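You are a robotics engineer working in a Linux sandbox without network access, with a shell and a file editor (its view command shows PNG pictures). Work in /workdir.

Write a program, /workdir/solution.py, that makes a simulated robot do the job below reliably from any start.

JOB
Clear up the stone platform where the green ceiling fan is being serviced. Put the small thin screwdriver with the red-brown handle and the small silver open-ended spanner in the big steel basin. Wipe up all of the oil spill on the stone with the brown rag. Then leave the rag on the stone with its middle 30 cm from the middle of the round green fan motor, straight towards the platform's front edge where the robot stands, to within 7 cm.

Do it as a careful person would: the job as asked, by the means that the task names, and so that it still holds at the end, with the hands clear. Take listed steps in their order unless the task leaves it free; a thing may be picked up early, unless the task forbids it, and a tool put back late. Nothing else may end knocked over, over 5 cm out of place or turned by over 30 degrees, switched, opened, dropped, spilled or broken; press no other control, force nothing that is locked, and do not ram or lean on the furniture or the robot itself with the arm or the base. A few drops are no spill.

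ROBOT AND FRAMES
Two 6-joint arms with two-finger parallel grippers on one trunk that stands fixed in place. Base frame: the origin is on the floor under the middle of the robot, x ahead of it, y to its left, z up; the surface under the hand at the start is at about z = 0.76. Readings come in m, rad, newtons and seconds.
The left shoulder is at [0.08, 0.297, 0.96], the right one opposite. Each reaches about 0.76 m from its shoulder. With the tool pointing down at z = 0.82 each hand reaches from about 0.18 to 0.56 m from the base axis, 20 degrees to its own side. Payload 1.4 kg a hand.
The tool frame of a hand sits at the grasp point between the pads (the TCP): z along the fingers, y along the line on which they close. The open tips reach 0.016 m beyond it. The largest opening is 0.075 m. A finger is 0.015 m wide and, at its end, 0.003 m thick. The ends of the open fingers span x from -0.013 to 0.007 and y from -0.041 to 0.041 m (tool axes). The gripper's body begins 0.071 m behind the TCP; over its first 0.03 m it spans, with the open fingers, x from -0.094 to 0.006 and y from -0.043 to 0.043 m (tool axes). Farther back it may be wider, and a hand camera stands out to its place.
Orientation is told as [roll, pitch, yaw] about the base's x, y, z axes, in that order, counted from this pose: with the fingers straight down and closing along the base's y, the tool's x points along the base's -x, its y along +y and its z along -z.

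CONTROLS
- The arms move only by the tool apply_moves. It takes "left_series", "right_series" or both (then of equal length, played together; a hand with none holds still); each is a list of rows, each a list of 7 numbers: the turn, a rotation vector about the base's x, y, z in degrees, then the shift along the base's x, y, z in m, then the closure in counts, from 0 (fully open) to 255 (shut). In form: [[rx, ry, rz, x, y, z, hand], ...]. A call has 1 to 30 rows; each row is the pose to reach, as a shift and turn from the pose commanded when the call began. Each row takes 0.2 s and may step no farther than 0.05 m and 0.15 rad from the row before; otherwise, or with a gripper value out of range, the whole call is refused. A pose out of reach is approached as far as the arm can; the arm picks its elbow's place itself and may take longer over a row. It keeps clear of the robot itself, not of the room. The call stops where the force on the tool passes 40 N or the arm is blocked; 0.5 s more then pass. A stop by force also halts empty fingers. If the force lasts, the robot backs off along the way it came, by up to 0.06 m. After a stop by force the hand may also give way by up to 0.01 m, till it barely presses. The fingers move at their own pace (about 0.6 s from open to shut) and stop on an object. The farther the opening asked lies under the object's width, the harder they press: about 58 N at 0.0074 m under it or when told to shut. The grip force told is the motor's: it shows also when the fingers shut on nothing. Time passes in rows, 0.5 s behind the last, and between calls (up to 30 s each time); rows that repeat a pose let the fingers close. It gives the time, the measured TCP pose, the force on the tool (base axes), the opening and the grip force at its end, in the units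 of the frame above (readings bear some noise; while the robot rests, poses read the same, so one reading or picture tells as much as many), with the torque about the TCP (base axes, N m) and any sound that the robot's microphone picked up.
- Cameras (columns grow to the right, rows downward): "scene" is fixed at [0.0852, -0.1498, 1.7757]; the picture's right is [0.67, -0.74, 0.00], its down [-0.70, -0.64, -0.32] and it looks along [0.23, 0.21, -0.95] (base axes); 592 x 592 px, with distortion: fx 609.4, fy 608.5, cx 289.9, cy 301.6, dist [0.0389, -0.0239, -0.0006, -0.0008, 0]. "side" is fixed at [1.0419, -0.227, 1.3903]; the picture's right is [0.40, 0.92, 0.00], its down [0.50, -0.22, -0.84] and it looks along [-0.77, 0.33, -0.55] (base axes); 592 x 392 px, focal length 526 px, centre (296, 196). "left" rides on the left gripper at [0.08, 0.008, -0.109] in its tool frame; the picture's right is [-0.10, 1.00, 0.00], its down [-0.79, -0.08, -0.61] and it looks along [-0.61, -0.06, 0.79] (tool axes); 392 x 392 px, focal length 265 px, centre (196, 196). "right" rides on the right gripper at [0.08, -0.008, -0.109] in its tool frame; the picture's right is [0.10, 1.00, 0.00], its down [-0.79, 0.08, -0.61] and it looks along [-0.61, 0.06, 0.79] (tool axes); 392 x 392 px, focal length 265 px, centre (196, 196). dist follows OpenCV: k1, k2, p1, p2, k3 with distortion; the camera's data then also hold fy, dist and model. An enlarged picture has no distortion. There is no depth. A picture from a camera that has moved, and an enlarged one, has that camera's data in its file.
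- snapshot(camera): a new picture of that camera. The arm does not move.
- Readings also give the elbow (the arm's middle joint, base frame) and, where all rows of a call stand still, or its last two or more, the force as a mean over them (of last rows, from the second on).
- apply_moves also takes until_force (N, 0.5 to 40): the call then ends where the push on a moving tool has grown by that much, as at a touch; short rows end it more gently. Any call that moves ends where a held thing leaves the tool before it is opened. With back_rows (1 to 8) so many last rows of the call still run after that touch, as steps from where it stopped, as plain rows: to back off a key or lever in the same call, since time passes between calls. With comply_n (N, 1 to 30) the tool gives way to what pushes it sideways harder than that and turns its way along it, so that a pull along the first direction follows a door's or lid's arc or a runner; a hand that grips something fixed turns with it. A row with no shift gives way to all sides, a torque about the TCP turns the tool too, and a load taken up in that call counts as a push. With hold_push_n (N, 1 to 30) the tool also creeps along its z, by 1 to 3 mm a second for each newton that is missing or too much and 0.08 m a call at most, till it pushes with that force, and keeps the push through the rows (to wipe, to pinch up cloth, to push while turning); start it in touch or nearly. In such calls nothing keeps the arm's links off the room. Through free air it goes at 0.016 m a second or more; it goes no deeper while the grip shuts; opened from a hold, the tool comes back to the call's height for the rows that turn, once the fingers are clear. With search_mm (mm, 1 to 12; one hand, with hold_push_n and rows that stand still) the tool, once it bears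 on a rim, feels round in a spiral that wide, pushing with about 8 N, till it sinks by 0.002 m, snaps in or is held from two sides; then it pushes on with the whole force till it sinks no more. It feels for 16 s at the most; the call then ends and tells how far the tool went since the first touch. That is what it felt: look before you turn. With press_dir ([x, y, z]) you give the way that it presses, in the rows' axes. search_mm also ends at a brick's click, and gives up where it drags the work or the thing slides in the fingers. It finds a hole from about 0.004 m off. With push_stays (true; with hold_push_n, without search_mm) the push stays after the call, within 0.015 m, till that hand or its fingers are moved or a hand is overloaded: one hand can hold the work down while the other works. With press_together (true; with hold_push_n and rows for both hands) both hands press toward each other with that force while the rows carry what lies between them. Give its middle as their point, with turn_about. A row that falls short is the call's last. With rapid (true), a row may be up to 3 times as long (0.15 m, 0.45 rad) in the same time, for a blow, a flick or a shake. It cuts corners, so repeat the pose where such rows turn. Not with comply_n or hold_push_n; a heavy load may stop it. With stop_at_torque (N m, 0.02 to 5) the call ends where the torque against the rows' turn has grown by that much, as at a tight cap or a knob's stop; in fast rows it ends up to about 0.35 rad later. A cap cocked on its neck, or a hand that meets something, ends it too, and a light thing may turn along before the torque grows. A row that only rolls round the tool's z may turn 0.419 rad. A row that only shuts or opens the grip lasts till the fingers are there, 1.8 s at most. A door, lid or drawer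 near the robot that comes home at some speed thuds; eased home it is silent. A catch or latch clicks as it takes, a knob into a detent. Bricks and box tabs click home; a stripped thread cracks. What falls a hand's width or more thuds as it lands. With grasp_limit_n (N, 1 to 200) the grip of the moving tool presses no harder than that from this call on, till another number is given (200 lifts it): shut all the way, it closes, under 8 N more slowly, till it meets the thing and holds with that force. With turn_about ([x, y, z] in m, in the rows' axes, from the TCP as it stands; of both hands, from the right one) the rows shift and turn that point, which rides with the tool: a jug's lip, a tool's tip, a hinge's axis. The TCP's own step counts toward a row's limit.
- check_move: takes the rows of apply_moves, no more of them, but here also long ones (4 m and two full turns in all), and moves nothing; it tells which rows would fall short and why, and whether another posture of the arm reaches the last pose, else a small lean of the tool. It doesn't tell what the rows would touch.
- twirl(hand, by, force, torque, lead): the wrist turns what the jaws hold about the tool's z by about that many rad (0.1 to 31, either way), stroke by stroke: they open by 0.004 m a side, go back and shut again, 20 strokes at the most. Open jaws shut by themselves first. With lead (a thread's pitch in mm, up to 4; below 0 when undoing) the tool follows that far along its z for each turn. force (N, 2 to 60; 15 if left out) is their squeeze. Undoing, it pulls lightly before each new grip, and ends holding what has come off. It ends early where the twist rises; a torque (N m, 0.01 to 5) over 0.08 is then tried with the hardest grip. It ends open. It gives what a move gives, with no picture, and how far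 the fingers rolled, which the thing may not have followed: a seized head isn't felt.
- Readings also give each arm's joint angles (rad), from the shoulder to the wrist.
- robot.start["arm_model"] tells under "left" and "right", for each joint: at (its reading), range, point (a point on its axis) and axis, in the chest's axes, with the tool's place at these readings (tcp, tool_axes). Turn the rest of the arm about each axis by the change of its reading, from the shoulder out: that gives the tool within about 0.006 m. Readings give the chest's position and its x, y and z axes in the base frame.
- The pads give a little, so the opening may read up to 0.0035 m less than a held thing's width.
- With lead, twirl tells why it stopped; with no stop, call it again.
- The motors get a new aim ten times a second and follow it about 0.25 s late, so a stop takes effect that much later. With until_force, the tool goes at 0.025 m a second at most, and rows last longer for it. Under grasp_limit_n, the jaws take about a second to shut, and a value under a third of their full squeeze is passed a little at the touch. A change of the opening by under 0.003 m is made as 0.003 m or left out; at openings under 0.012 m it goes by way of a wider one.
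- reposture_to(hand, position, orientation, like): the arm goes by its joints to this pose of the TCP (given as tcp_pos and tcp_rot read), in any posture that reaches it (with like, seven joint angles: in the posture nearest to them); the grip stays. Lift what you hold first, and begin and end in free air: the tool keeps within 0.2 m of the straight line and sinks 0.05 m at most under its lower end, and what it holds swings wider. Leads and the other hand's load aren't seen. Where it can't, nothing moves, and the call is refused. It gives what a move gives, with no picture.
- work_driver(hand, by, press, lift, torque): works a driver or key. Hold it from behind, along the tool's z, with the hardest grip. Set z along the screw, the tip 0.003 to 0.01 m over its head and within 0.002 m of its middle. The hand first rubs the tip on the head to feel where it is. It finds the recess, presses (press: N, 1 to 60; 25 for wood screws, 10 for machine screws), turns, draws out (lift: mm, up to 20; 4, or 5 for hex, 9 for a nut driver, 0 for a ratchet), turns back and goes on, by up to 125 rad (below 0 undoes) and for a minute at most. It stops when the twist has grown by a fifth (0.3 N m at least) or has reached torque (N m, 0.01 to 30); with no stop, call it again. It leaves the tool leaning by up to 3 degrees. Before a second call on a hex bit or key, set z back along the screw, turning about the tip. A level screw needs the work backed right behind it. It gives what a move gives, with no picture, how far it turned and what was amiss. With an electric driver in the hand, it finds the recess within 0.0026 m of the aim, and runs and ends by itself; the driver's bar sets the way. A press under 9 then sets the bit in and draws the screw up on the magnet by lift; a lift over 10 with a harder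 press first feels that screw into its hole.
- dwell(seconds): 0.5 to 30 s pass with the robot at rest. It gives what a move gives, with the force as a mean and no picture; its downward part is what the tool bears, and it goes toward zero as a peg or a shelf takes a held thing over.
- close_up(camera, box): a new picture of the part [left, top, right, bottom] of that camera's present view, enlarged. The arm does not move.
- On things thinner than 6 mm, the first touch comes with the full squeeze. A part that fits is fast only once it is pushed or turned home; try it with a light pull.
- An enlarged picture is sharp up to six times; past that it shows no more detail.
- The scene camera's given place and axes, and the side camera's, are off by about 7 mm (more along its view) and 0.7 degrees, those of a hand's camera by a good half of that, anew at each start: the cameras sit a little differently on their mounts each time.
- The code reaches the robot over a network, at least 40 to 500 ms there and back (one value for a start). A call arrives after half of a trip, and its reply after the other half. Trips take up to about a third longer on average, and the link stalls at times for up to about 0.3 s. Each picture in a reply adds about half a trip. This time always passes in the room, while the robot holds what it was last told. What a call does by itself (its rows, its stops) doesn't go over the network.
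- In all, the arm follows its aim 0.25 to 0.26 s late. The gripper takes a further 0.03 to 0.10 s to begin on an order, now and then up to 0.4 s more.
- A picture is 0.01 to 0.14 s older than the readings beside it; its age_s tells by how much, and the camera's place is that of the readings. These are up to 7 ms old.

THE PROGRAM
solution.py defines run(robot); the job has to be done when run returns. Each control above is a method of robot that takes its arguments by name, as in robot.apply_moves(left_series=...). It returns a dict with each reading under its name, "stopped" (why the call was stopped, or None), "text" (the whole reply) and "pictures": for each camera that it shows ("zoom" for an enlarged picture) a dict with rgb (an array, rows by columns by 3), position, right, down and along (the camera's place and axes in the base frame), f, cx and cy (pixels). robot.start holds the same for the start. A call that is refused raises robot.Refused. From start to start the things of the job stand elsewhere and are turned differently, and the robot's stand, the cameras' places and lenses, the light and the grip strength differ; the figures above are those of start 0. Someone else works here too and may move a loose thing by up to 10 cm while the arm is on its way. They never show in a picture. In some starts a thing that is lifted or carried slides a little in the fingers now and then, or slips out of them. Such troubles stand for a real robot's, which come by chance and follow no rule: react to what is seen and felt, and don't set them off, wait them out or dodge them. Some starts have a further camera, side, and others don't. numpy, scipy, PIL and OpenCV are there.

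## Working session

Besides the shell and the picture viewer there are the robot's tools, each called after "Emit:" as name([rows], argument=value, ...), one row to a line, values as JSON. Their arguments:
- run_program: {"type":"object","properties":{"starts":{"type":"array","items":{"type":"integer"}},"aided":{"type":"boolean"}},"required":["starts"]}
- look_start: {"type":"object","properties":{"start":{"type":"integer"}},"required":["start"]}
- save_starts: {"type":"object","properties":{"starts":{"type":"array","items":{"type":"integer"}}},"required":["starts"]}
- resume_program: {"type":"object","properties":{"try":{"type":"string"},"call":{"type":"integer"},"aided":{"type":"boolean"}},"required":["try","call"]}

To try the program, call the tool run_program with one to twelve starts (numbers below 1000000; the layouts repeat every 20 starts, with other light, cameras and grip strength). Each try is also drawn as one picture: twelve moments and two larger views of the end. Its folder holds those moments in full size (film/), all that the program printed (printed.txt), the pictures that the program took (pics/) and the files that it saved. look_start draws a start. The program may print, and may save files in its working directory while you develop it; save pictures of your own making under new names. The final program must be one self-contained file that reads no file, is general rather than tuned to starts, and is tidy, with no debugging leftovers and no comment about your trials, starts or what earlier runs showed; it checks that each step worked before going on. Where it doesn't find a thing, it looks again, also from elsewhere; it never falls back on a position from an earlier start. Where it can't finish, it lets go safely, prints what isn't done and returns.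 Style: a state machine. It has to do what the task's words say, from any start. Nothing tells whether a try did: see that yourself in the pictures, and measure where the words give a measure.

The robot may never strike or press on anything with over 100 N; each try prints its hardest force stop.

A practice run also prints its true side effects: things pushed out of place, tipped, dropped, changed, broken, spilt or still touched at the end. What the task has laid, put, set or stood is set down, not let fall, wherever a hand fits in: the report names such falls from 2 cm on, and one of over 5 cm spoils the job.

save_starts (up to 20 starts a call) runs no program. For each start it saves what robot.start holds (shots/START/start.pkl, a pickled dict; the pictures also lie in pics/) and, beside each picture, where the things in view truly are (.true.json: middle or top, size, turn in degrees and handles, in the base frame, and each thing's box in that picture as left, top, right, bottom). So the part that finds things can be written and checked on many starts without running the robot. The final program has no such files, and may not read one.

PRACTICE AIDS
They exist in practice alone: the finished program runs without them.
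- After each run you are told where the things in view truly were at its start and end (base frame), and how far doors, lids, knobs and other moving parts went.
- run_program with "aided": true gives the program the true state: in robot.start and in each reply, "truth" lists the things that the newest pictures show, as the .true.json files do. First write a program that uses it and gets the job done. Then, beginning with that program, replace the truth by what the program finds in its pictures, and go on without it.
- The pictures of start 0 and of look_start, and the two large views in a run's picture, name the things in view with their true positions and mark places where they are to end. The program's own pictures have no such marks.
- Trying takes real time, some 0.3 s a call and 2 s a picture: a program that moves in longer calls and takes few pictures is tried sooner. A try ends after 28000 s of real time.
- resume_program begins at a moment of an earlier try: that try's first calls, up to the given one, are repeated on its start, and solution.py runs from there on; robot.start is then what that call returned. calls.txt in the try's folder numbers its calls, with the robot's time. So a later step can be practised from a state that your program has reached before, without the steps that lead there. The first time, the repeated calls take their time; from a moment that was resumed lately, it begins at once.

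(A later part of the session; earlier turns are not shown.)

Emit:
run_program(starts=[62,81,83,84,85,86,87,89,90,92,95,96])

```text
start 62: the program ran to its end; ended at 185 s after 115 calls; force stops 0; side effects: none; picture: runs/010_start62/film.png
truly, at the start (base frame, m): small spanner middle [0.483, -0.034, 0.762], turned 117.0 degrees; steel basin middle [0.29, -0.18, 0.797], turned -90.0 degrees; small screwdriver middle [0.232, 0.089, 0.765], turned -162.0 degrees; brown rag middle [0.617, 0.0, 0.774], its own corners [[0.55, 0.093, 0.761], [0.546, -0.057, 0.761], [0.664, -0.051, 0.761], [0.697, 0.015, 0.761]], 45% lying open; platform middle top [0.5, 0.2, 0.76], turned -90.0 degrees; pry bar middle [0.458, -0.337, 0.767], turned -162.0 degrees; red pliers handle middle [0.568, -0.303, 0.773], turned to -0.0 degrees (shut 0.0, open 32.0); red pliers middle [0.56, -0.28, 0.77], turned -179.0 degrees; blue pliers handle middle [0.586, -0.24, 0.766], turned to 0.0 degrees (shut 0.0, open 32.0); blue pliers middle [0.571, -0.228, 0.766], turned -159.0 degrees; wire connector middle [0.685, -0.255, 0.772], turned -90.0 degrees; old bearing middle [0.681, -0.225, 0.769], turned -90.0 degrees; plastic jar middle [0.715, -0.233, 0.85], turned -90.0 degrees; centre punch middle [0.71, -0.235, 0.802], turned 104.0 degrees; hex nut middle [0.704, -0.267, 0.767], turned -65.0 degrees; green screwdriver middle [0.724, -0.231, 0.814], turned 103.0 degrees
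truly, at the end (base frame, m): small spanner middle [0.3, -0.18, 0.772], turned 120.0 degrees; steel basin middle [0.29, -0.18, 0.797], turned -90.0 degrees; small screwdriver middle [0.322, -0.206, 0.769], turned -130.0 degrees; brown rag middle [0.486, 0.099, 0.774], its own corners [[0.4, 0.144, 0.763], [0.402, 0.068, 0.761], [0.555, 0.022, 0.763], [0.519, 0.123, 0.761]], 36% lying open; platform middle top [0.5, 0.2, 0.76], turned -90.0 degrees; steel parts dish middle [0.27, -0.77, 0.781], turned -90.0 degrees; pry bar middle [0.458, -0.337, 0.767], turned -162.0 degrees; parts case latch middle [0.357, 0.816, 0.81], turned to -0.0 degrees (shut 0.0, open 90.0); hex nut middle [0.433, 0.828, 0.767], turned -90.0 degrees; red pliers handle middle [0.568, -0.303, 0.773], turned to -0.0 degrees (shut 0.0, open 32.0)
truly, parts that move: red pliers handle turns from 0 (shut) to 32 (open) degrees: -0 at the start, -0 to -0 on the way, -0 at the end; blue pliers handle turns from 0 (shut) to 32 (open) degrees: 0 at the start, 0 to 0 on the way, 0 at the end; parts case latch turns from 0 (shut) to 90 (open) degrees: -0 at the start, -0 to -0 on the way, -0 at the end; green motor shaft turns from 0 (shut) to 360 (open) degrees: -0 at the start, -0 to -0 on the way, -0 at the end; parts case lid turns from 0 (shut) to 115 (open) degrees: -0 at the start, -0 to -0 on the way, -0 at the end
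The job is done.

start 81: the program ran to its end; ended at 250 s after 128 calls; force stops 0; side effects: none; picture: runs/010_start81/film.png
truly, at the start (base frame, m): small spanner middle [0.387, 0.129, 0.762], turned 106.0 degrees; steel basin middle [0.29, -0.13, 0.797], turned -90.0 degrees; small screwdriver middle [0.285, 0.084, 0.765], turned 108.0 degrees; brown rag middle [0.617, 0.05, 0.774], its own corners [[0.55, 0.143, 0.761], [0.546, -0.008, 0.761], [0.664, -0.002, 0.761], [0.697, 0.065, 0.761]], 45% lying open; platform middle top [0.5, 0.25, 0.76], turned -90.0 degrees; pry bar middle [0.458, -0.288, 0.767], turned -162.0 degrees; blue pliers middle [0.571, -0.178, 0.766], turned -159.0 degrees; red pliers middle [0.56, -0.23, 0.77], turned -179.0 degrees; blue pliers handle middle [0.586, -0.19, 0.766], turned to 0.0 degrees (shut 0.0, open 32.0); red pliers handle middle [0.568, -0.253, 0.773], turned to -0.0 degrees (shut 0.0, open 32.0)
truly, at the end (base frame, m): small spanner middle [0.27, -0.123, 0.766], turned 75.0 degrees; steel basin middle [0.289, -0.129, 0.797], turned -90.0 degrees; small screwdriver middle [0.314, -0.146, 0.769], turned 60.0 degrees; brown rag middle [0.489, 0.14, 0.777], its own corners [[0.408, 0.218, 0.761], [0.4, 0.146, 0.767], [0.495, 0.18, 0.763], [0.535, 0.134, 0.763]], 27% lying open; platform middle top [0.5, 0.25, 0.76], turned -90.0 degrees; steel parts dish middle [0.27, -0.72, 0.781], turned -90.0 degrees; pry bar middle [0.458, -0.288, 0.767], turned -162.0 degrees; grease tin middle [0.31, -0.88, 0.776], turned -90.0 degrees
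truly, parts that move: blue pliers handle turns from 0 (shut) to 32 (open) degrees: 0 at the start, 0 to 0 on the way, 0 at the end; red pliers handle turns from 0 (shut) to 32 (open) degrees: -0 at the start, -0 to -0 on the way, -0 at the end; parts case latch turns from 0 (shut) to 90 (open) degrees: -0 at the start, -0 to -0 on the way, -0 at the end; green motor shaft turns from 0 (shut) to 360 (open) degrees: -0 at the start, -0 to -0 on the way, -0 at the end
The job is done.

start 83: the program ran to its end; ended at 258 s after 137 calls; force stops 0; side effects: none; picture: runs/010_start83/film.png
truly, at the start (base frame, m): small spanner middle [0.509, 0.046, 0.762], turned 144.0 degrees; steel basin middle [0.39, -0.13, 0.797], turned -90.0 degrees; small screwdriver middle [0.395, 0.164, 0.765], turned -47.0 degrees; brown rag middle [0.717, 0.05, 0.774], its own corners [[0.65, 0.143, 0.761], [0.646, -0.007, 0.761], [0.764, -0.001, 0.761], [0.797, 0.065, 0.761]], 45% lying open; platform middle top [0.6, 0.25, 0.76], turned -90.0 degrees; pry bar middle [0.558, -0.287, 0.767], turned -162.0 degrees; red pliers handle middle [0.668, -0.253, 0.773], turned to -0.0 degrees (shut 0.0, open 32.0); red pliers middle [0.66, -0.23, 0.77], turned -179.0 degrees; blue pliers handle middle [0.686, -0.19, 0.766], turned to 0.0 degrees (shut 0.0, open 32.0); blue pliers middle [0.671, -0.178, 0.766], turned -159.0 degrees; wire connector middle [0.785, -0.205, 0.772], turned -90.0 degrees; old bearing middle [0.781, -0.175, 0.769], turned -90.0 degrees; steel parts dish middle [0.37, -0.72, 0.781], turned -90.0 degrees; centre punch middle [0.81, -0.185, 0.802], turned 104.0 degrees; plastic jar middle [0.815, -0.183, 0.85], turned -90.0 degrees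; green screwdriver middle [0.824, -0.181, 0.814], turned 103.0 degrees
truly, at the end (base frame, m): small spanner middle [0.384, -0.111, 0.766], turned -165.0 degrees; steel basin middle [0.39, -0.13, 0.797], turned -90.0 degrees; small screwdriver middle [0.408, -0.156, 0.769], turned 30.0 degrees; brown rag middle [0.602, 0.139, 0.779], its own corners [[0.526, 0.155, 0.779], [0.513, 0.133, 0.762], [0.59, 0.141, 0.761], [0.615, 0.152, 0.761]], 20% lying open; platform middle top [0.6, 0.25, 0.76], turned -90.0 degrees; steel parts dish middle [0.37, -0.72, 0.781], turned -90.0 degrees
truly, parts that move: red pliers handle turns from 0 (shut) to 32 (open) degrees: -0 at the start, -0 to -0 on the way, -0 at the end; blue pliers handle turns from 0 (shut) to 32 (open) degrees: 0 at the start, 0 to 0 on the way, 0 at the end; second middle drawer unit drawer slides from 0 (shut) to 455 (open) mm: 0 at the start, 0 to 0 on the way, 0 at the end; green motor shaft turns from 0 (shut) to 360 (open) degrees: -0 at the start, -0 to -0 on the way, -0 at the end
The job is done.

start 84: the program crashed; ended at 126 s after 85 calls; force stops 0; side effects: none; picture: runs/010_start84/film.png
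truly, at the start (base frame, m): small spanner middle [0.449, 0.075, 0.762], turned 94.0 degrees; steel basin middle [0.39, -0.13, 0.797], turned -90.0 degrees; small screwdriver middle [0.352, 0.146, 0.765], turned -100.0 degrees; brown rag middle [0.717, 0.049, 0.774], its own corners [[0.65, 0.143, 0.761], [0.646, -0.008, 0.761], [0.764, -0.002, 0.761], [0.797, 0.065, 0.761]], 45% lying open; platform middle top [0.6, 0.25, 0.76], turned -90.0 degrees; pry bar middle [0.558, -0.288, 0.767], turned -162.0 degrees
truly, at the end (base frame, m): small spanner middle [0.393, -0.158, 0.773], turned -1.0 degrees; steel basin middle [0.39, -0.13, 0.797], turned -90.0 degrees; small screwdriver middle [0.384, -0.128, 0.769], turned 135.0 degrees; brown rag middle [0.717, 0.049, 0.774], its own corners [[0.65, 0.143, 0.761], [0.646, -0.008, 0.761], [0.764, -0.002, 0.761], [0.797, 0.065, 0.761]], 45% lying open; platform middle top [0.6, 0.25, 0.76], turned -90.0 degrees; steel parts dish middle [0.37, -0.72, 0.781], turned -90.0 degrees; pry bar middle [0.558, -0.288, 0.767], turned -162.0 degrees
truly, parts that move: second middle drawer unit drawer slides from 0 (shut) to 455 (open) mm: 0 at the start, 0 to 0 on the way, 0 at the end; red pliers handle turns from 0 (shut) to 32 (open) degrees: -0 at the start, -0 to -0 on the way, -0 at the end; blue pliers handle turns from 0 (shut) to 32 (open) degrees: 0 at the start, 0 to 0 on the way, 0 at the end
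Traceback (most recent call last):
  File "solution.py", line 1018, in run
    Job(robot).run()
    ~~~~~~~~~~~~~~^^
  File "solution.py", line 769, in run
    state = state()
  File "solution.py", line 1035, in g
    try: r = f(*a, **k)
             ~^^^^^^^^^
  File "solution.py", line 800, in check_tools
    tool = finder(self.eyes.overview)
  File "solution.py", line 1035, in g
    try: r = f(*a, **k)
             ~^^^^^^^^^
  File "solution.py", line 240, in find_screwdriver
    length, width = high - low
    ^^^^^^^^^^^^^
ValueError: not enough values to unpack (expected 2, got 1)

start 85: the program ran to its end; ended at 186 s after 111 calls; force stops 0; side effects: none; picture: runs/010_start85/film.png
truly, at the start (base frame, m): small spanner middle [0.395, 0.067, 0.762], turned 21.0 degrees; steel basin middle [0.29, -0.13, 0.797], turned -90.0 degrees; small screwdriver middle [0.358, 0.147, 0.765], turned -162.0 degrees; brown rag middle [0.617, 0.05, 0.774], its own corners [[0.55, 0.143, 0.761], [0.546, -0.007, 0.761], [0.664, -0.001, 0.761], [0.697, 0.065, 0.761]], 45% lying open; platform middle top [0.5, 0.25, 0.76], turned -90.0 degrees; pry bar middle [0.458, -0.287, 0.767], turned -162.0 degrees; red pliers handle middle [0.568, -0.253, 0.773], turned to -0.0 degrees (shut 0.0, open 32.0); red pliers middle [0.56, -0.23, 0.77], turned -179.0 degrees; blue pliers handle middle [0.586, -0.19, 0.766], turned to 0.0 degrees (shut 0.0, open 32.0); blue pliers middle [0.571, -0.178, 0.766], turned -159.0 degrees; wire connector middle [0.685, -0.205, 0.772], turned -90.0 degrees; old bearing middle [0.681, -0.175, 0.769], turned -90.0 degrees; hex nut middle [0.704, -0.217, 0.767], turned -65.0 degrees; centre punch middle [0.71, -0.185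, 0.802], turned 104.0 degrees; plastic jar middle [0.715, -0.183, 0.85], turned -90.0 degrees; green screwdriver middle [0.724, -0.181, 0.814], turned 103.0 degrees
truly, at the end (base frame, m): small spanner middle [0.266, -0.118, 0.766], turned -120.0 degrees; steel basin middle [0.29, -0.13, 0.797], turned -90.0 degrees; small screwdriver middle [0.314, -0.149, 0.769], turned 54.0 degrees; brown rag middle [0.483, 0.148, 0.775], its own corners [[0.369, 0.167, 0.761], [0.432, 0.144, 0.761], [0.491, 0.112, 0.762], [0.544, 0.169, 0.761]], 30% lying open; platform middle top [0.5, 0.25, 0.76], turned -90.0 degrees; steel parts dish middle [0.27, -0.72, 0.781], turned -90.0 degrees; pry bar middle [0.458, -0.287, 0.767], turned -162.0 degrees; grease tin middle [0.31, -0.88, 0.776], turned -90.0 degrees
truly, parts that move: red pliers handle turns from 0 (shut) to 32 (open) degrees: -0 at the start, -0 to -0 on the way, -0 at the end; blue pliers handle turns from 0 (shut) to 32 (open) degrees: 0 at the start, 0 to 0 on the way, 0 at the end; green motor shaft turns from 0 (shut) to 360 (open) degrees: -0 at the start, -0 to -0 on the way, -0 at the end
The job is done.

start 86: the program ran to its end; ended at 203 s after 115 calls; force stops 0; side effects: none; picture: runs/010_start86/film.png
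truly, at the start (base frame, m): small spanner middle [0.46, 0.159, 0.762], turned -130.0 degrees; steel basin middle [0.39, -0.03, 0.797], turned -90.0 degrees; small screwdriver middle [0.462, 0.389, 0.765], turned 103.0 degrees; brown rag middle [0.717, 0.15, 0.774], its own corners [[0.65, 0.243, 0.761], [0.646, 0.093, 0.761], [0.764, 0.099, 0.761], [0.797, 0.165, 0.761]], 45% lying open; platform middle top [0.6, 0.35, 0.76], turned -90.0 degrees; pry bar middle [0.558, -0.187, 0.767], turned -162.0 degrees; red pliers handle middle [0.668, -0.153, 0.773], turned to -0.0 degrees (shut 0.0, open 32.0); steel parts dish middle [0.37, -0.62, 0.781], turned -90.0 degrees; red pliers middle [0.66, -0.13, 0.77], turned -179.0 degrees; blue pliers handle middle [0.686, -0.09, 0.766], turned to 0.0 degrees (shut 0.0, open 32.0); blue pliers middle [0.671, -0.078, 0.766], turned -159.0 degrees; empty sack middle [0.795, -0.436, 0.775], its own corners [[0.621, -0.318, 0.763], [0.633, -0.566, 0.76], [0.952, -0.595, 0.761], [0.983, -0.338, 0.772]], 72% lying open
truly, at the end (base frame, m): small spanner middle [0.383, -0.006, 0.766], turned -160.0 degrees; steel basin middle [0.39, -0.029, 0.797], turned -90.0 degrees; small screwdriver middle [0.404, -0.043, 0.769], turned -136.0 degrees; brown rag middle [0.57, 0.227, 0.774], its own corners [[0.458, 0.274, 0.774], [0.48, 0.179, 0.761], [0.627, 0.203, 0.761], [0.609, 0.276, 0.761]], 34% lying open; platform middle top [0.6, 0.35, 0.76], turned -90.0 degrees; steel parts dish middle [0.37, -0.62, 0.781], turned -90.0 degrees; grease tin middle [0.41, -0.78, 0.776], turned -90.0 degrees; dusting brush middle [0.29, -0.84, 0.768], turned 82.0 degrees
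truly, parts that move: red pliers handle turns from 0 (shut) to 32 (open) degrees: -0 at the start, -0 to -0 on the way, -0 at the end; blue pliers handle turns from 0 (shut) to 32 (open) degrees: 0 at the start, 0 to 0 on the way, 0 at the end; green motor shaft turns from 0 (shut) to 360 (open) degrees: -0 at the start, -0 to -0 on the way, -0 at the end; parts case latch turns from 0 (shut) to 90 (open) degrees: -0 at the start, -0 to -0 on the way, -0 at the end
The job is done.

start 87: the program ran to its end; ended at 203 s after 137 calls; force stops 0; side effects: none; picture: runs/010_start87/film.png
truly, at the start (base frame, m): small spanner middle [0.557, 0.106, 0.762], turned 103.0 degrees; steel basin middle [0.39, -0.03, 0.797], turned -90.0 degrees; small screwdriver middle [0.378, 0.16, 0.765], turned -68.0 degrees; brown rag middle [0.717, 0.15, 0.774], its own corners [[0.65, 0.243, 0.761], [0.646, 0.093, 0.761], [0.764, 0.099, 0.761], [0.797, 0.165, 0.761]], 45% lying open; platform middle top [0.6, 0.35, 0.76], turned -90.0 degrees; pry bar middle [0.558, -0.187, 0.767], turned -162.0 degrees; red pliers handle middle [0.668, -0.153, 0.773], turned to -0.0 degrees (shut 0.0, open 32.0); red pliers middle [0.66, -0.13, 0.77], turned -179.0 degrees; blue pliers handle middle [0.686, -0.09, 0.766], turned to 0.0 degrees (shut 0.0, open 32.0); blue pliers middle [0.671, -0.078, 0.766], turned -159.0 degrees; empty sack middle [0.795, -0.436, 0.775], its own corners [[0.621, -0.318, 0.763], [0.633, -0.566, 0.76], [0.952, -0.595, 0.761], [0.983, -0.338, 0.772]], 72% lying open; wire connector middle [0.785, -0.105, 0.772], turned -90.0 degrees
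truly, at the end (base frame, m): small spanner middle [0.398, -0.02, 0.766], turned 150.0 degrees; steel basin middle [0.39, -0.033, 0.797], turned -90.0 degrees; small screwdriver middle [0.378, -0.055, 0.769], turned -29.0 degrees; brown rag middle [0.602, 0.231, 0.777], its own corners [[0.49, 0.256, 0.772], [0.547, 0.156, 0.761], [0.652, 0.241, 0.761], [0.628, 0.264, 0.762]], 26% lying open; platform middle top [0.6, 0.35, 0.76], turned -90.0 degrees; steel parts dish middle [0.37, -0.62, 0.781], turned -90.0 degrees; grease tin middle [0.41, -0.78, 0.776], turned -90.0 degrees; dusting brush middle [0.29, -0.84, 0.768], turned 82.0 degrees
truly, parts that move: red pliers handle turns from 0 (shut) to 32 (open) degrees: -0 at the start, -0 to -0 on the way, -0 at the end; blue pliers handle turns from 0 (shut) to 32 (open) degrees: 0 at the start, 0 to 0 on the way, 0 at the end; second middle drawer unit drawer slides from 0 (shut) to 455 (open) mm: 0 at the start, 0 to 0 on the way, 0 at the end; third middle drawer unit drawer slides from 0 (shut) to 455 (open) mm: 0 at the start, 0 to 0 on the way, 0 at the end; green motor shaft turns from 0 (shut) to 360 (open) degrees: -0 at the start, -0 to -0 on the way, -0 at the end
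The job is done.

start 89: the program ran to its end; ended at 186 s after 113 calls; force stops 0; side effects: none; picture: runs/010_start89/film.png
truly, at the start (base frame, m): small spanner middle [0.566, 0.097, 0.762], turned -6.0 degrees; steel basin middle [0.39, -0.08, 0.797], turned -90.0 degrees; small screwdriver middle [0.378, 0.311, 0.765], turned 118.0 degrees; brown rag middle [0.717, 0.1, 0.774], its own corners [[0.65, 0.193, 0.761], [0.646, 0.043, 0.761], [0.764, 0.049, 0.761], [0.797, 0.115, 0.761]], 45% lying open; platform middle top [0.6, 0.3, 0.76], turned -90.0 degrees; pry bar middle [0.558, -0.237, 0.767], turned -162.0 degrees; red pliers handle middle [0.668, -0.203, 0.773], turned to -0.0 degrees (shut 0.0, open 32.0); red pliers middle [0.66, -0.18, 0.77], turned -179.0 degrees; blue pliers handle middle [0.686, -0.14, 0.766], turned to 0.0 degrees (shut 0.0, open 32.0); blue pliers middle [0.671, -0.128, 0.766], turned -159.0 degrees; steel parts dish middle [0.37, -0.67, 0.781], turned -90.0 degrees; wire connector middle [0.785, -0.155, 0.772], turned -90.0 degrees; old bearing middle [0.781, -0.125, 0.769], turned -90.0 degrees; hex nut middle [0.804, -0.167, 0.767], turned -65.0 degrees
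truly, at the end (base frame, m): small spanner middle [0.367, -0.074, 0.766], turned -117.0 degrees; steel basin middle [0.39, -0.08, 0.797], turned -90.0 degrees; small screwdriver middle [0.407, -0.089, 0.769], turned 60.0 degrees; brown rag middle [0.587, 0.17, 0.774], its own corners [[0.489, 0.243, 0.762], [0.509, 0.111, 0.765], [0.622, 0.102, 0.761], [0.623, 0.198, 0.761]], 41% lying open; platform middle top [0.6, 0.3, 0.76], turned -90.0 degrees; steel parts dish middle [0.37, -0.67, 0.781], turned -90.0 degrees; grease tin middle [0.41, -0.83, 0.776], turned -90.0 degrees; dusting brush middle [0.29, -0.89, 0.768], turned 82.0 degrees
truly, parts that move: red pliers handle turns from 0 (shut) to 32 (open) degrees: -0 at the start, -0 to -0 on the way, -0 at the end; blue pliers handle turns from 0 (shut) to 32 (open) degrees: 0 at the start, 0 to 0 on the way, 0 at the end; green motor shaft turns from 0 (shut) to 360 (open) degrees: -0 at the start, -0 to -0 on the way, -0 at the end
The job is done.

start 90: the program ran to its end; ended at 188 s after 110 calls; force stops 0; side effects: none; picture: runs/010_start90/film.png
truly, at the start (base frame, m): small spanner middle [0.526, 0.167, 0.762], turned 160.0 degrees; steel basin middle [0.39, -0.03, 0.797], turned -90.0 degrees; small screwdriver middle [0.321, 0.264, 0.765], turned 135.0 degrees; brown rag middle [0.717, 0.15, 0.774], its own corners [[0.65, 0.243, 0.761], [0.646, 0.093, 0.761], [0.764, 0.099, 0.761], [0.797, 0.165, 0.761]], 45% lying open; platform middle top [0.6, 0.35, 0.76], turned -90.0 degrees; pry bar middle [0.558, -0.187, 0.767], turned -162.0 degrees; red pliers handle middle [0.668, -0.153, 0.773], turned to -0.0 degrees (shut 0.0, open 32.0); steel parts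 dish middle [0.37, -0.62, 0.781], turned -90.0 degrees; red pliers middle [0.66, -0.13, 0.77], turned -179.0 degrees; blue pliers handle middle [0.686, -0.09, 0.766], turned to 0.0 degrees (shut 0.0, open 32.0); blue pliers middle [0.671, -0.078, 0.766], turned -159.0 degrees; empty sack middle [0.795, -0.436, 0.775], its own corners [[0.621, -0.318, 0.763], [0.633, -0.566, 0.76], [0.952, -0.595, 0.761], [0.983, -0.338, 0.772]], 72% lying open; wire connector middle [0.785, -0.105, 0.772], turned -90.0 degrees
truly, at the end (base frame, m): small spanner middle [0.383, -0.011, 0.766], turned -180.0 degrees; steel basin middle [0.38, -0.032, 0.797], turned -88.0 degrees; small screwdriver middle [0.354, -0.052, 0.769], turned -180.0 degrees; brown rag middle [0.587, 0.234, 0.777], its own corners [[0.498, 0.201, 0.761], [0.501, 0.193, 0.761], [0.634, 0.188, 0.761], [0.614, 0.272, 0.765]], 32% lying open; platform middle top [0.6, 0.35, 0.76], turned -90.0 degrees; steel parts dish middle [0.37, -0.62, 0.781], turned -90.0 degrees; grease tin middle [0.41, -0.78, 0.776], turned -90.0 degrees; dusting brush middle [0.29, -0.84, 0.768], turned 82.0 degrees
truly, parts that move: red pliers handle turns from 0 (shut) to 32 (open) degrees: -0 at the start, -0 to -0 on the way, -0 at the end; blue pliers handle turns from 0 (shut) to 32 (open) degrees: 0 at the start, 0 to 0 on the way, 0 at the end; green motor shaft turns from 0 (shut) to 360 (open) degrees: -0 at the start, -0 to -0 on the way, -0 at the end
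The job is done.

start 92: the program ran to its end; ended at 230 s after 139 calls; force stops 0; side effects: none; picture: runs/010_start92/film.png
truly, at the start (base frame, m): small spanner middle [0.534, 0.221, 0.762], turned 147.0 degrees; steel basin middle [0.44, -0.03, 0.797], turned -90.0 degrees; small screwdriver middle [0.447, 0.169, 0.765], turned -94.0 degrees; brown rag middle [0.767, 0.15, 0.774], its own corners [[0.7, 0.243, 0.761], [0.696, 0.093, 0.761], [0.814, 0.099, 0.761], [0.847, 0.165, 0.761]], 45% lying open; platform middle top [0.65, 0.35, 0.76], turned -90.0 degrees; pry bar middle [0.608, -0.187, 0.767], turned -162.0 degrees; red pliers handle middle [0.718, -0.153, 0.773], turned to -0.0 degrees (shut 0.0, open 32.0); red pliers middle [0.71, -0.13, 0.77], turned -179.0 degrees; blue pliers handle middle [0.736, -0.09, 0.766], turned to 0.0 degrees (shut 0.0, open 32.0); blue pliers middle [0.721, -0.078, 0.766], turned -159.0 degrees
truly, at the end (base frame, m): small spanner middle [0.425, -0.027, 0.766], turned 59.0 degrees; steel basin middle [0.44, -0.03, 0.797], turned -90.0 degrees; small screwdriver middle [0.46, -0.043, 0.769], turned 55.0 degrees; brown rag middle [0.66, 0.247, 0.777], its own corners [[0.605, 0.257, 0.773], [0.583, 0.21, 0.781], [0.602, 0.265, 0.761], [0.63, 0.273, 0.767]], 25% lying open; platform middle top [0.65, 0.35, 0.76], turned -90.0 degrees; steel parts dish middle [0.42, -0.62, 0.781], turned -90.0 degrees; dusting brush middle [0.34, -0.84, 0.768], turned 82.0 degrees; grease tin middle [0.46, -0.78, 0.776], turned -90.0 degrees
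truly, parts that move: red pliers handle turns from 0 (shut) to 32 (open) degrees: -0 at the start, -0 to -0 on the way, -0 at the end; blue pliers handle turns from 0 (shut) to 32 (open) degrees: 0 at the start, 0 to 0 on the way, 0 at the end; second middle drawer unit drawer slides from 0 (shut) to 455 (open) mm: 0 at the start, 0 to 0 on the way, 0 at the end; green motor shaft turns from 0 (shut) to 360 (open) degrees: -0 at the start, -0 to -0 on the way, -0 at the end
The job is done.

start 95: the program ran to its end; ended at 183 s after 105 calls; force stops 0; side effects: none; picture: runs/010_start95/film.png
truly, at the start (base frame, m): small spanner middle [0.414, 0.047, 0.762], turned 154.0 degrees; steel basin middle [0.29, -0.18, 0.797], turned -90.0 degrees; small screwdriver middle [0.293, 0.002, 0.765], turned -119.0 degrees; brown rag middle [0.617, 0.0, 0.774], its own corners [[0.55, 0.093, 0.761], [0.546, -0.058, 0.761], [0.664, -0.052, 0.761], [0.697, 0.015, 0.761]], 45% lying open; platform middle top [0.5, 0.2, 0.76], turned -90.0 degrees; pry bar middle [0.458, -0.338, 0.767], turned -162.0 degrees; blue pliers middle [0.571, -0.228, 0.766], turned -159.0 degrees; red pliers middle [0.56, -0.28, 0.77], turned -179.0 degrees; blue pliers handle middle [0.586, -0.24, 0.766], turned to 0.0 degrees (shut 0.0, open 32.0)
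truly, at the end (base frame, m): small spanner middle [0.268, -0.174, 0.766], turned 88.0 degrees; steel basin middle [0.29, -0.18, 0.797], turned -90.0 degrees; small screwdriver middle [0.29, -0.182, 0.769], turned -91.0 degrees; brown rag middle [0.479, 0.086, 0.777], its own corners [[0.381, 0.117, 0.762], [0.42, 0.093, 0.761], [0.542, 0.023, 0.763], [0.54, 0.107, 0.761]], 30% lying open; platform middle top [0.5, 0.2, 0.76], turned -90.0 degrees; steel parts dish middle [0.27, -0.77, 0.781], turned -90.0 degrees; pry bar middle [0.458, -0.338, 0.767], turned -162.0 degrees
truly, parts that move: blue pliers handle turns from 0 (shut) to 32 (open) degrees: 0 at the start, 0 to 0 on the way, 0 at the end; red pliers handle turns from 0 (shut) to 32 (open) degrees: -0 at the start, -0 to -0 on the way, -0 at the end; green motor shaft turns from 0 (shut) to 360 (open) degrees: -0 at the start, -0 to -0 on the way, -0 at the end
The job is done.

start 96: the program ran to its end; ended at 248 s after 156 calls; force stops 0; side effects: none; picture: runs/010_start96/film.png
truly, at the start (base frame, m): small spanner middle [0.55, 0.093, 0.762], turned -101.0 degrees; steel basin middle [0.39, -0.08, 0.797], turned -90.0 degrees; small screwdriver middle [0.325, 0.303, 0.765], turned 66.0 degrees; brown rag middle [0.717, 0.1, 0.774], its own corners [[0.65, 0.193, 0.761], [0.646, 0.043, 0.761], [0.764, 0.049, 0.761], [0.797, 0.115, 0.761]], 45% lying open; platform middle top [0.6, 0.3, 0.76], turned -90.0 degrees; pry bar middle [0.558, -0.237, 0.767], turned -162.0 degrees; red pliers handle middle [0.668, -0.203, 0.773], turned to -0.0 degrees (shut 0.0, open 32.0); red pliers middle [0.66, -0.18, 0.77], turned -179.0 degrees; blue pliers handle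 middle [0.686, -0.14, 0.766], turned to 0.0 degrees (shut 0.0, open 32.0); blue pliers middle [0.671, -0.128, 0.766], turned -159.0 degrees; wire connector middle [0.785, -0.155, 0.772], turned -90.0 degrees; old bearing middle [0.781, -0.125, 0.769], turned -90.0 degrees; hex nut middle [0.804, -0.167, 0.767], turned -65.0 degrees
truly, at the end (base frame, m): small spanner middle [0.383, -0.053, 0.766], turned -165.0 degrees; steel basin middle [0.39, -0.08, 0.797], turned -90.0 degrees; small screwdriver middle [0.407, -0.097, 0.769], turned -149.0 degrees; brown rag middle [0.602, 0.198, 0.775], its own corners [[0.521, 0.197, 0.771], [0.53, 0.135, 0.779], [0.611, 0.203, 0.761], [0.587, 0.234, 0.761]], 25% lying open; platform middle top [0.6, 0.3, 0.76], turned -90.0 degrees; steel parts dish middle [0.37, -0.67, 0.781], turned -90.0 degrees; grease tin middle [0.41, -0.83, 0.776], turned -90.0 degrees; dusting brush middle [0.29, -0.89, 0.768], turned 82.0 degrees
truly, parts that move: red pliers handle turns from 0 (shut) to 32 (open) degrees: -0 at the start, -0 to -0 on the way, -0 at the end; blue pliers handle turns from 0 (shut) to 32 (open) degrees: 0 at the start, 0 to 0 on the way, 0 at the end; green motor shaft turns from 0 (shut) to 360 (open) degrees: -0 at the start, -0 to -0 on the way, -0 at the end; parts case latch turns from 0 (shut) to 90 (open) degrees: -0 at the start, -0 to -0 on the way, -0 at the end; parts case lid turns from 0 (shut) to 115 (open) degrees: -0 at the start, -0 to -0 on the way, -0 at the end
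pick_tool was interrupted: stopped in row 6 (left hand): the held thing left the tool; the commanded pose is now the measured one
The job is done.
```

```bash
cd /workdir && ls && ls dev && wc -l dev/a_see.py dev/b_move.py dev/c_job.py && cat dev/a_see.py
```

```text
dev
pics
runs
shots
solution.py
start0
a_see.py
b_move.py
build.sh
c_job.py
core.py
d_trace.py
io_.py
kin.py
log.txt
map28.png
map33.png
map34.png
map36.png
map38.png
map39.png
mock.py
mont.py
oil.py
per.py
plan.py
sheet.py
sheet0.png
sheet1.png
sheet2.png
sheet3.png
sheet4.png
side.png
sol.py
sum.py
t.py
t2.py
v.png
vis.py
  326 dev/a_see.py
  355 dev/b_move.py
  337 dev/c_job.py
 1018 total
"""Clear up the stone platform: two tools into the basin, wipe up the oil, lay the rag down.

Things are located on a top-down map drawn from the scene camera. Pictures of the hand cameras
are fitted to that map by the stone's speckles, which also tells where the hands truly are.
"""
from collections import Counter, namedtuple

import cv2
import numpy as np
from scipy.spatial.distance import cdist
from scipy.spatial.transform import Rotation

# Heights and sizes in metres, in the base frame.
STONE = 0.76
AREA = (np.array([0.17, -0.50]), np.array([1.10, 0.80]))
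SHELF_EDGE, SHELF_TOP = 0.16, 0.866
RIM_Z, RIM_RADII = STONE + 0.075, (0.105, 0.114)
FLOOR_Z, FLOOR_RADIUS = STONE + 0.004, 0.083
MOTOR_Z, MOTOR_RADIUS = STONE + 0.035, 0.09
TOOL_Z, RAG_Z = STONE + 0.004, STONE + 0.015
SCREWDRIVER_ENDS, SPANNER_ENDS = (-0.034, 0.074), (-0.061, 0.061)
SPANNER_SPAN, SPANNER_WIDTH, SPANNER_HEAD_RADII = 0.0994, 0.0104, (0.012, 0.013, 0.014)
RAG_FROM_MOTOR = np.array([-0.30, 0.0])

# Colours as ranges of Lab hue (degrees) and chroma, with the stone balanced to grey.
HANDLE_COLOUR = (18, 52), (10, 46)
RAG_COLOUR = (48, 72), (14, 48)
OIL_COLOUR = (95, 150), (3.2, 20)
MOTOR_COLOUR = (95, 200), (2.2, 16)

SCREWDRIVER, SPANNER, OIL, RAG = "screwdriver", "spanner", "oil", "rag"

# A tool lies along angle and spans ends (behind, ahead), counted from the spot where it is gripped.
Tool = namedtuple("Tool", "spot angle ends")


def unit(angle):
    return np.array([np.cos(angle), np.sin(angle)])


def distance(a, b):
    return float(np.linalg.norm(np.asarray(a)[:2] - np.asarray(b)[:2]))


# ---------------------------------------------------------------- seeing

def project(picture, points):
    """Pixel column and row of base-frame points; NaN for points behind the camera."""
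    ray = np.asarray(points) - picture["position"]
    depth = ray @ picture["along"]
    depth = np.where(depth > 0.02, depth, np.nan)
    return (picture["cx"] + picture["f"] * (ray @ picture["right"]) / depth,
            picture["cy"] + picture["f"] * (ray @ picture["down"]) / depth)


def disc(size):
    return cv2.getStructuringElement(cv2.MORPH_ELLIPSE, (size, size))


def blobs(mask, bridge):
    """The largest connected parts of a mask, gaps of some pixels bridged."""
    closed = cv2.morphologyEx(mask.astype(np.uint8), cv2.MORPH_CLOSE, disc(bridge))
    _, labels, stats, _ = cv2.connectedComponentsWithStats(closed)
    for index in 1 + np.argsort(-stats[1:, cv2.CC_STAT_AREA])[:25]:
        yield labels == index


class Map:
    """Pictures redrawn as seen from straight above, on the level plane at height z."""

    def __init__(self, pictures, area, z=STONE, pixel=0.001):
        low, high = area
        self.pixel = pixel
        x, y = np.meshgrid(np.arange(low[0], high[0], pixel), np.arange(low[1], high[1], pixel))
        self.grid = np.dstack([x, y])
        points = np.dstack([x, y, np.full_like(x, z)])
        self.rgb = np.zeros(x.shape + (3,), np.uint8)
        self.seen = np.zeros(x.shape, bool)
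        for picture in pictures:
            u, v = (np.nan_to_num(c, nan=-9.0).astype(np.float32) for c in project(picture, points))
            rows, columns = picture["rgb"].shape[:2]
            inside = (u > -1) & (u < columns + 1) & (v > -1) & (v < rows + 1)
            warped = cv2.remap(picture["rgb"], u - 0.5, v - 0.5, cv2.INTER_LINEAR,
                               borderMode=cv2.BORDER_REPLICATE)
            self.rgb[inside] = warped[inside]
            self.seen |= inside
        self.inner = cv2.erode(self.seen.astype(np.uint8), disc(9)) > 0

    def within(self, centre, radius):
        return np.linalg.norm(self.grid - centre, axis=2) < radius

    def peak(self, score):
        cell = np.unravel_index(np.argmax(score), score.shape)
        return float(score[cell]), self.grid[cell]

    def grey(self, blur):
        grey = cv2.cvtColor(self.rgb, cv2.COLOR_RGB2GRAY).astype(np.float32)
        return cv2.GaussianBlur(grey, (0, 0), blur)

    def lab(self, blur=1.0):
        """Lab colours, balanced so that the stone is a neutral dark grey."""
        rgb = self.rgb.astype(np.float32)
        dull = self.seen & (np.ptp(rgb, axis=2) < 0.35 * rgb.max(axis=2))
        stone = np.median(rgb[dull], axis=0) if dull.any() else np.full(3, 84.0, np.float32)
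        rgb[~self.seen] = stone
        lab = cv2.cvtColor(np.clip(rgb * (0.33 / stone), 0, 1), cv2.COLOR_RGB2Lab)
        return cv2.split(cv2.GaussianBlur(lab, (0, 0), blur))

    def coloured(self, hues, chromas, blur=1.0):
        _, a, b = self.lab(blur)
        hue, chroma = np.degrees(np.arctan2(b, a)), np.hypot(a, b)
        return (hue > hues[0]) & (hue < hues[1]) & (chroma > chromas[0]) & (chroma < chromas[1])

    def edges(self):
        """Edge directions as double-angle vectors, so that light and dark edges count alike."""
        grey = self.grey(0.9)
        gx, gy = (cv2.Scharr(grey, -1, *order) / 32 for order in ((1, 0), (0, 1)))
        weight = self.inner / (gx * gx + gy * gy + 6)
        return np.dstack([(gx * gx - gy * gy) * weight, 2 * gx * gy * weight]).astype(np.float32)

    def trace(self, field, points, values):
        """Mean of field times values over an outline, for the outline's origin at every pixel."""
        cells = np.round(points / self.pixel).astype(int)
        half = np.abs(cells).max()
        stencil = np.zeros((2 * half + 1, 2 * half + 1, values.shape[1]), np.float32)
        np.add.at(stencil, (cells[:, 1] + half, cells[:, 0] + half), values / len(cells))
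        padded = cv2.copyMakeBorder(field, half, half, half, half, cv2.BORDER_CONSTANT)
        return cv2.matchTemplate(padded, stencil, cv2.TM_CCORR)

    def share(self, mask, points):
        return self.trace(mask.astype(np.float32), points, np.ones((len(points), 1)))

    def match_circle(self, edges, radius):
        """How well the edges follow a circle round each pixel: 1 at best, about 0 on bare stone."""
        angles = np.radians(np.arange(0, 360, 0.5))
        points = radius * unit(angles).T
        return self.trace(edges, points, unit(2 * angles).T) / np.maximum(self.share(self.inner, points), 0.6)

    def match_bar(self, edges, start, end, width):
        """How well the edges follow both sides of a straight bar."""
        angle = np.arctan2(*(end - start)[::-1])
        line, aside = np.linspace(start, end, 60), unit(angle + np.pi / 2)
        scores = []
        for shift in np.arange(-0.0015, 0.0016, 0.0005):
            sides = np.array([line + (shift + side * width / 2) * aside for side in (-1, 1)])
            cells = ((sides - self.grid[0, 0]) / self.pixel).astype(np.float32)
            scores.append(-np.mean(cv2.remap(edges, cells, None, cv2.INTER_LINEAR) @ unit(2 * angle)))
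        return max(scores)


def around(centre, half):
    return centre - half, centre + half


def find_basin(pictures, area=AREA):
    """The middle of the basin, by the inner and outer edge of its rim."""
    view = Map(pictures, area, RIM_Z, 0.002)
    edges = view.edges()
    score, centre = view.peak(np.minimum(*(view.match_circle(edges, r) for r in RIM_RADII)))
    return centre if score > 0.5 else None


def find_basin_floor(picture, near):
    """The middle of the basin's floor as a hand above it sees it."""
    view = Map([picture], around(near, 0.16), FLOOR_Z, 0.002)
    edges = view.edges()
    scores = [view.match_circle(edges, FLOOR_RADIUS * scale) for scale in np.arange(0.92, 1.09, 0.02)]
    score, centre = view.peak(np.max(scores, axis=0) * view.within(near, 0.04))
    return centre if score > 0.45 else None


def find_motor(pictures, area=AREA):
    """The middle of the fan motor: a dull green disc with no green round it."""
    view = Map(pictures, area, MOTOR_Z, 0.002)
    green = view.coloured(*MOTOR_COLOUR, 1.5)
    circle = unit(np.radians(np.arange(0, 360, 2))).T
    inside, outside = (np.vstack([(MOTOR_RADIUS + step) * circle for step in steps])
                       for steps in ((-0.03, -0.02, -0.012, -0.006), (0.008, 0.014, 0.02)))
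    fill = view.share(green, inside) - 1.5 * view.share(green, outside)
    fill /= np.maximum(view.share(view.inner, inside), 0.7)
    outline = view.match_circle(view.edges(), MOTOR_RADIUS)
    score, centre = view.peak(np.minimum(fill, 0.6) + outline)
    return centre if score > 0.8 else None


def find_rag(pictures, area=AREA):
    """The middle of the brown rag, if all of it is in view."""
    view = Map(pictures, area, RAG_Z, 0.002)
    brown = cv2.morphologyEx(view.coloured(*RAG_COLOUR).astype(np.uint8), cv2.MORPH_OPEN, disc(5))
    for blob in blobs(brown, 7):
        if 0.004 < blob.sum() * view.pixel ** 2 < 0.06 and (blob & ~view.inner).sum() < 40:
            return view.grid[blob].mean(axis=0)
    return None


def rag_covers(picture, spot):
    view = Map([picture], around(spot, 0.2), RAG_Z, 0.002)
    return view.coloured(*RAG_COLOUR)[view.within(spot, 0.025)].mean() > 0.4


def oil_stain(view):
    blur = 0.002 / view.pixel
    return view.coloured(*OIL_COLOUR, blur) & (view.lab(blur)[0] < 55) & view.inner


def find_oil(pictures, other_things, area=AREA):
    """Points that outline the spill: an olive patch, wholly in view, that is none of the other things."""
    view = Map(pictures, area, STONE, 0.002)
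    rim = cv2.erode(view.seen.astype(np.uint8), disc(15), borderValue=0) == 0
    light, a, _ = view.lab()
    vivid_green = (a < -14) & view.inner
    for blob in blobs(oil_stain(view), 7):
        points = view.grid[blob]
        middle = points.mean(axis=0)
        width, length = sorted(cv2.minAreaRect(points.astype(np.float32))[1])
        sized = len(points) * view.pixel ** 2 > 0.0005 and width > 0.025 and length < 0.14
        apart = all(distance(middle, thing) > 0.12 for thing in other_things)
        murky = np.median(light[blob]) < 44 and not (vivid_green & view.within(middle, 0.06)).any()
        if sized and apart and murky and not (blob & rim).any():
            return points
    return None


def find_residue(pictures, spill):
    """Points at and round the spill's place that are still oily."""
    middle = spill.mean(axis=0)
    radius = np.linalg.norm(spill - middle, axis=1).max() + 0.05
    view = Map(pictures, around(middle, radius + 0.02))
    return view.grid[oil_stain(view) & view.within(middle, radius)]


def find_screwdriver(pictures, area=AREA):
    """The small screwdriver, by the colour and size of its handle; ahead is where its blade points."""
    view = Map(pictures, area, TOOL_Z)
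    for blob in blobs(view.coloured(*HANDLE_COLOUR), 5):
        points = view.grid[blob]
        middle = points.mean(axis=0)
        axes = np.linalg.svd(points - middle, full_matrices=False)[2]
        low, high = np.percentile((points - middle) @ axes.T, (1, 99), axis=0)
        length, width = high - low
        filled = len(points) * view.pixel ** 2 > 0.6 * length * width
        if 0.052 < length < 0.082 and 0.005 < width < 0.017 and filled:
            spot, edges = middle + axes[0] * (low[0] + high[0]) / 2, view.edges()
            x, y = max((axes[0], -axes[0]),
                       key=lambda way: view.match_bar(edges, spot + 0.038 * way, spot + 0.07 * way, 0.003))
            return Tool(spot, np.arctan2(y, x), SCREWDRIVER_ENDS)
    return None


def find_spanner(pictures, area=AREA):
    """The small spanner: two round heads with a shank between. Near a known place less evidence will do."""
    view = Map(pictures, area, TOOL_Z)
    edges = view.edges()
    roundness = np.max([view.match_circle(edges, radius) for radius in SPANNER_HEAD_RADII], axis=0)
    peaks = (roundness > 0.25) & (roundness == cv2.dilate(roundness, disc(7)))
    heads, marks = view.grid[peaks], roundness[peaks]
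    best, found = 0.74 if area is AREA else 0.6, None
    for i, j in np.argwhere(np.triu(np.abs(cdist(heads, heads) - SPANNER_SPAN) < 0.004)):
        middle, way, score = (heads[i] + heads[j]) / 2, heads[j] - heads[i], 0.75 * (marks[i] + marks[j])
        if score > best:
            score = min(score, view.match_bar(edges, middle - way / 3, middle + way / 3, SPANNER_WIDTH))
        if score > best:
            best, found = score, Tool(middle, np.arctan2(way[1], way[0]), SPANNER_ENDS)
    return found


TOOL_FINDERS = {SCREWDRIVER: find_screwdriver, SPANNER: find_spanner}


def camera_axes(picture):
    return np.array([picture["right"], picture["down"], picture["along"]])


def with_camera(picture, position, axes):
    return dict(picture, position=position, right=axes[0], down=axes[1], along=axes[2])


class Speckles:
    """The pattern of the stone on the scene camera's map."""

    def __init__(self, pictures):
        self.places, self.marks = self.features(Map(pictures, AREA))

    @staticmethod
    def features(view):
        relief = view.grey(1.0) - view.grey(6.0)
        relief /= np.sqrt(cv2.GaussianBlur(relief * relief, (0, 0), 12) + 9)
        image = np.clip(128 + 45 * relief, 0, 255).astype(np.uint8)
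        points, marks = cv2.SIFT_create(contrastThreshold=0.03).detectAndCompute(image, view.inner.astype(np.uint8))
        return view.grid[0, 0] + view.pixel * np.array([p.pt for p in points]).reshape(-1, 2), marks

    def pairs(self, picture):
        """Places of the same speckles: as the picture puts them, and on the map."""
        sight = picture["along"] - 0.35 * picture["down"]
        middle = picture["position"] + sight * (STONE - picture["position"][2]) / min(sight[2], -0.7)
        half = np.clip(0.9 * np.linalg.norm(middle - picture["position"]), 0.15, 0.3)
        places, marks = self.features(Map([picture], around(middle[:2], half)))
        near = np.flatnonzero(np.abs(self.places - middle[:2]).max(axis=1) < half + 0.05)
        if len(places) < 2 or len(near) < 2:
            return np.empty((0, 2)), np.empty((0, 2))
        allowed = cdist(places, self.places[near]) < 0.08
        matches = cv2.BFMatcher().knnMatch(marks, self.marks[near], 2, mask=allowed.astype(np.uint8))
        good = [m[0] for m in matches if len(m) == 2 and m[0].distance < 0.85 * m[1].distance]
        return places[[m.queryIdx for m in good]], self.places[near[[m.trainIdx for m in good]]]

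    def fit(self, picture):
        """The picture with its camera's pose fitted to the map, or None if no fit is convincing."""
        seen, mapped = self.pairs(picture)
        if len(seen) < 30:
            return None
        _, agree = cv2.findHomography(seen * 1000, mapped * 1000, cv2.RANSAC, 1.5, maxIters=5000)
        if agree is None or agree.sum() < 30:
            return None
        seen, mapped = (np.insert(points[agree.ravel() > 0], 2, STONE, axis=1) for points in (seen, mapped))
        pixels = np.column_stack(project(picture, seen))
        lens = np.array([[picture["f"], 0, picture["cx"]], [0, picture["f"], picture["cy"]], [0, 0, 1]])
        given = camera_axes(picture)
        turned, shifted = cv2.solvePnPRefineLM(mapped, pixels, lens, None,
                                               Rotation.from_matrix(given).as_rotvec().reshape(3, 1),
                                               (-given @ picture["position"]).reshape(3, 1))
        axes = Rotation.from_rotvec(turned.ravel()).as_matrix()
        fitted = with_camera(picture, -axes.T @ shifted.ravel(), axes)
        misfit = np.linalg.norm(np.column_stack(project(fitted, mapped)) - pixels, axis=1).mean()
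        plausible = (Rotation.from_matrix(axes.T @ given).magnitude() < 0.2
                     and np.linalg.norm(fitted["position"] - picture["position"]) < 0.06)
        return fitted if misfit < 1.0 and plausible else None
```

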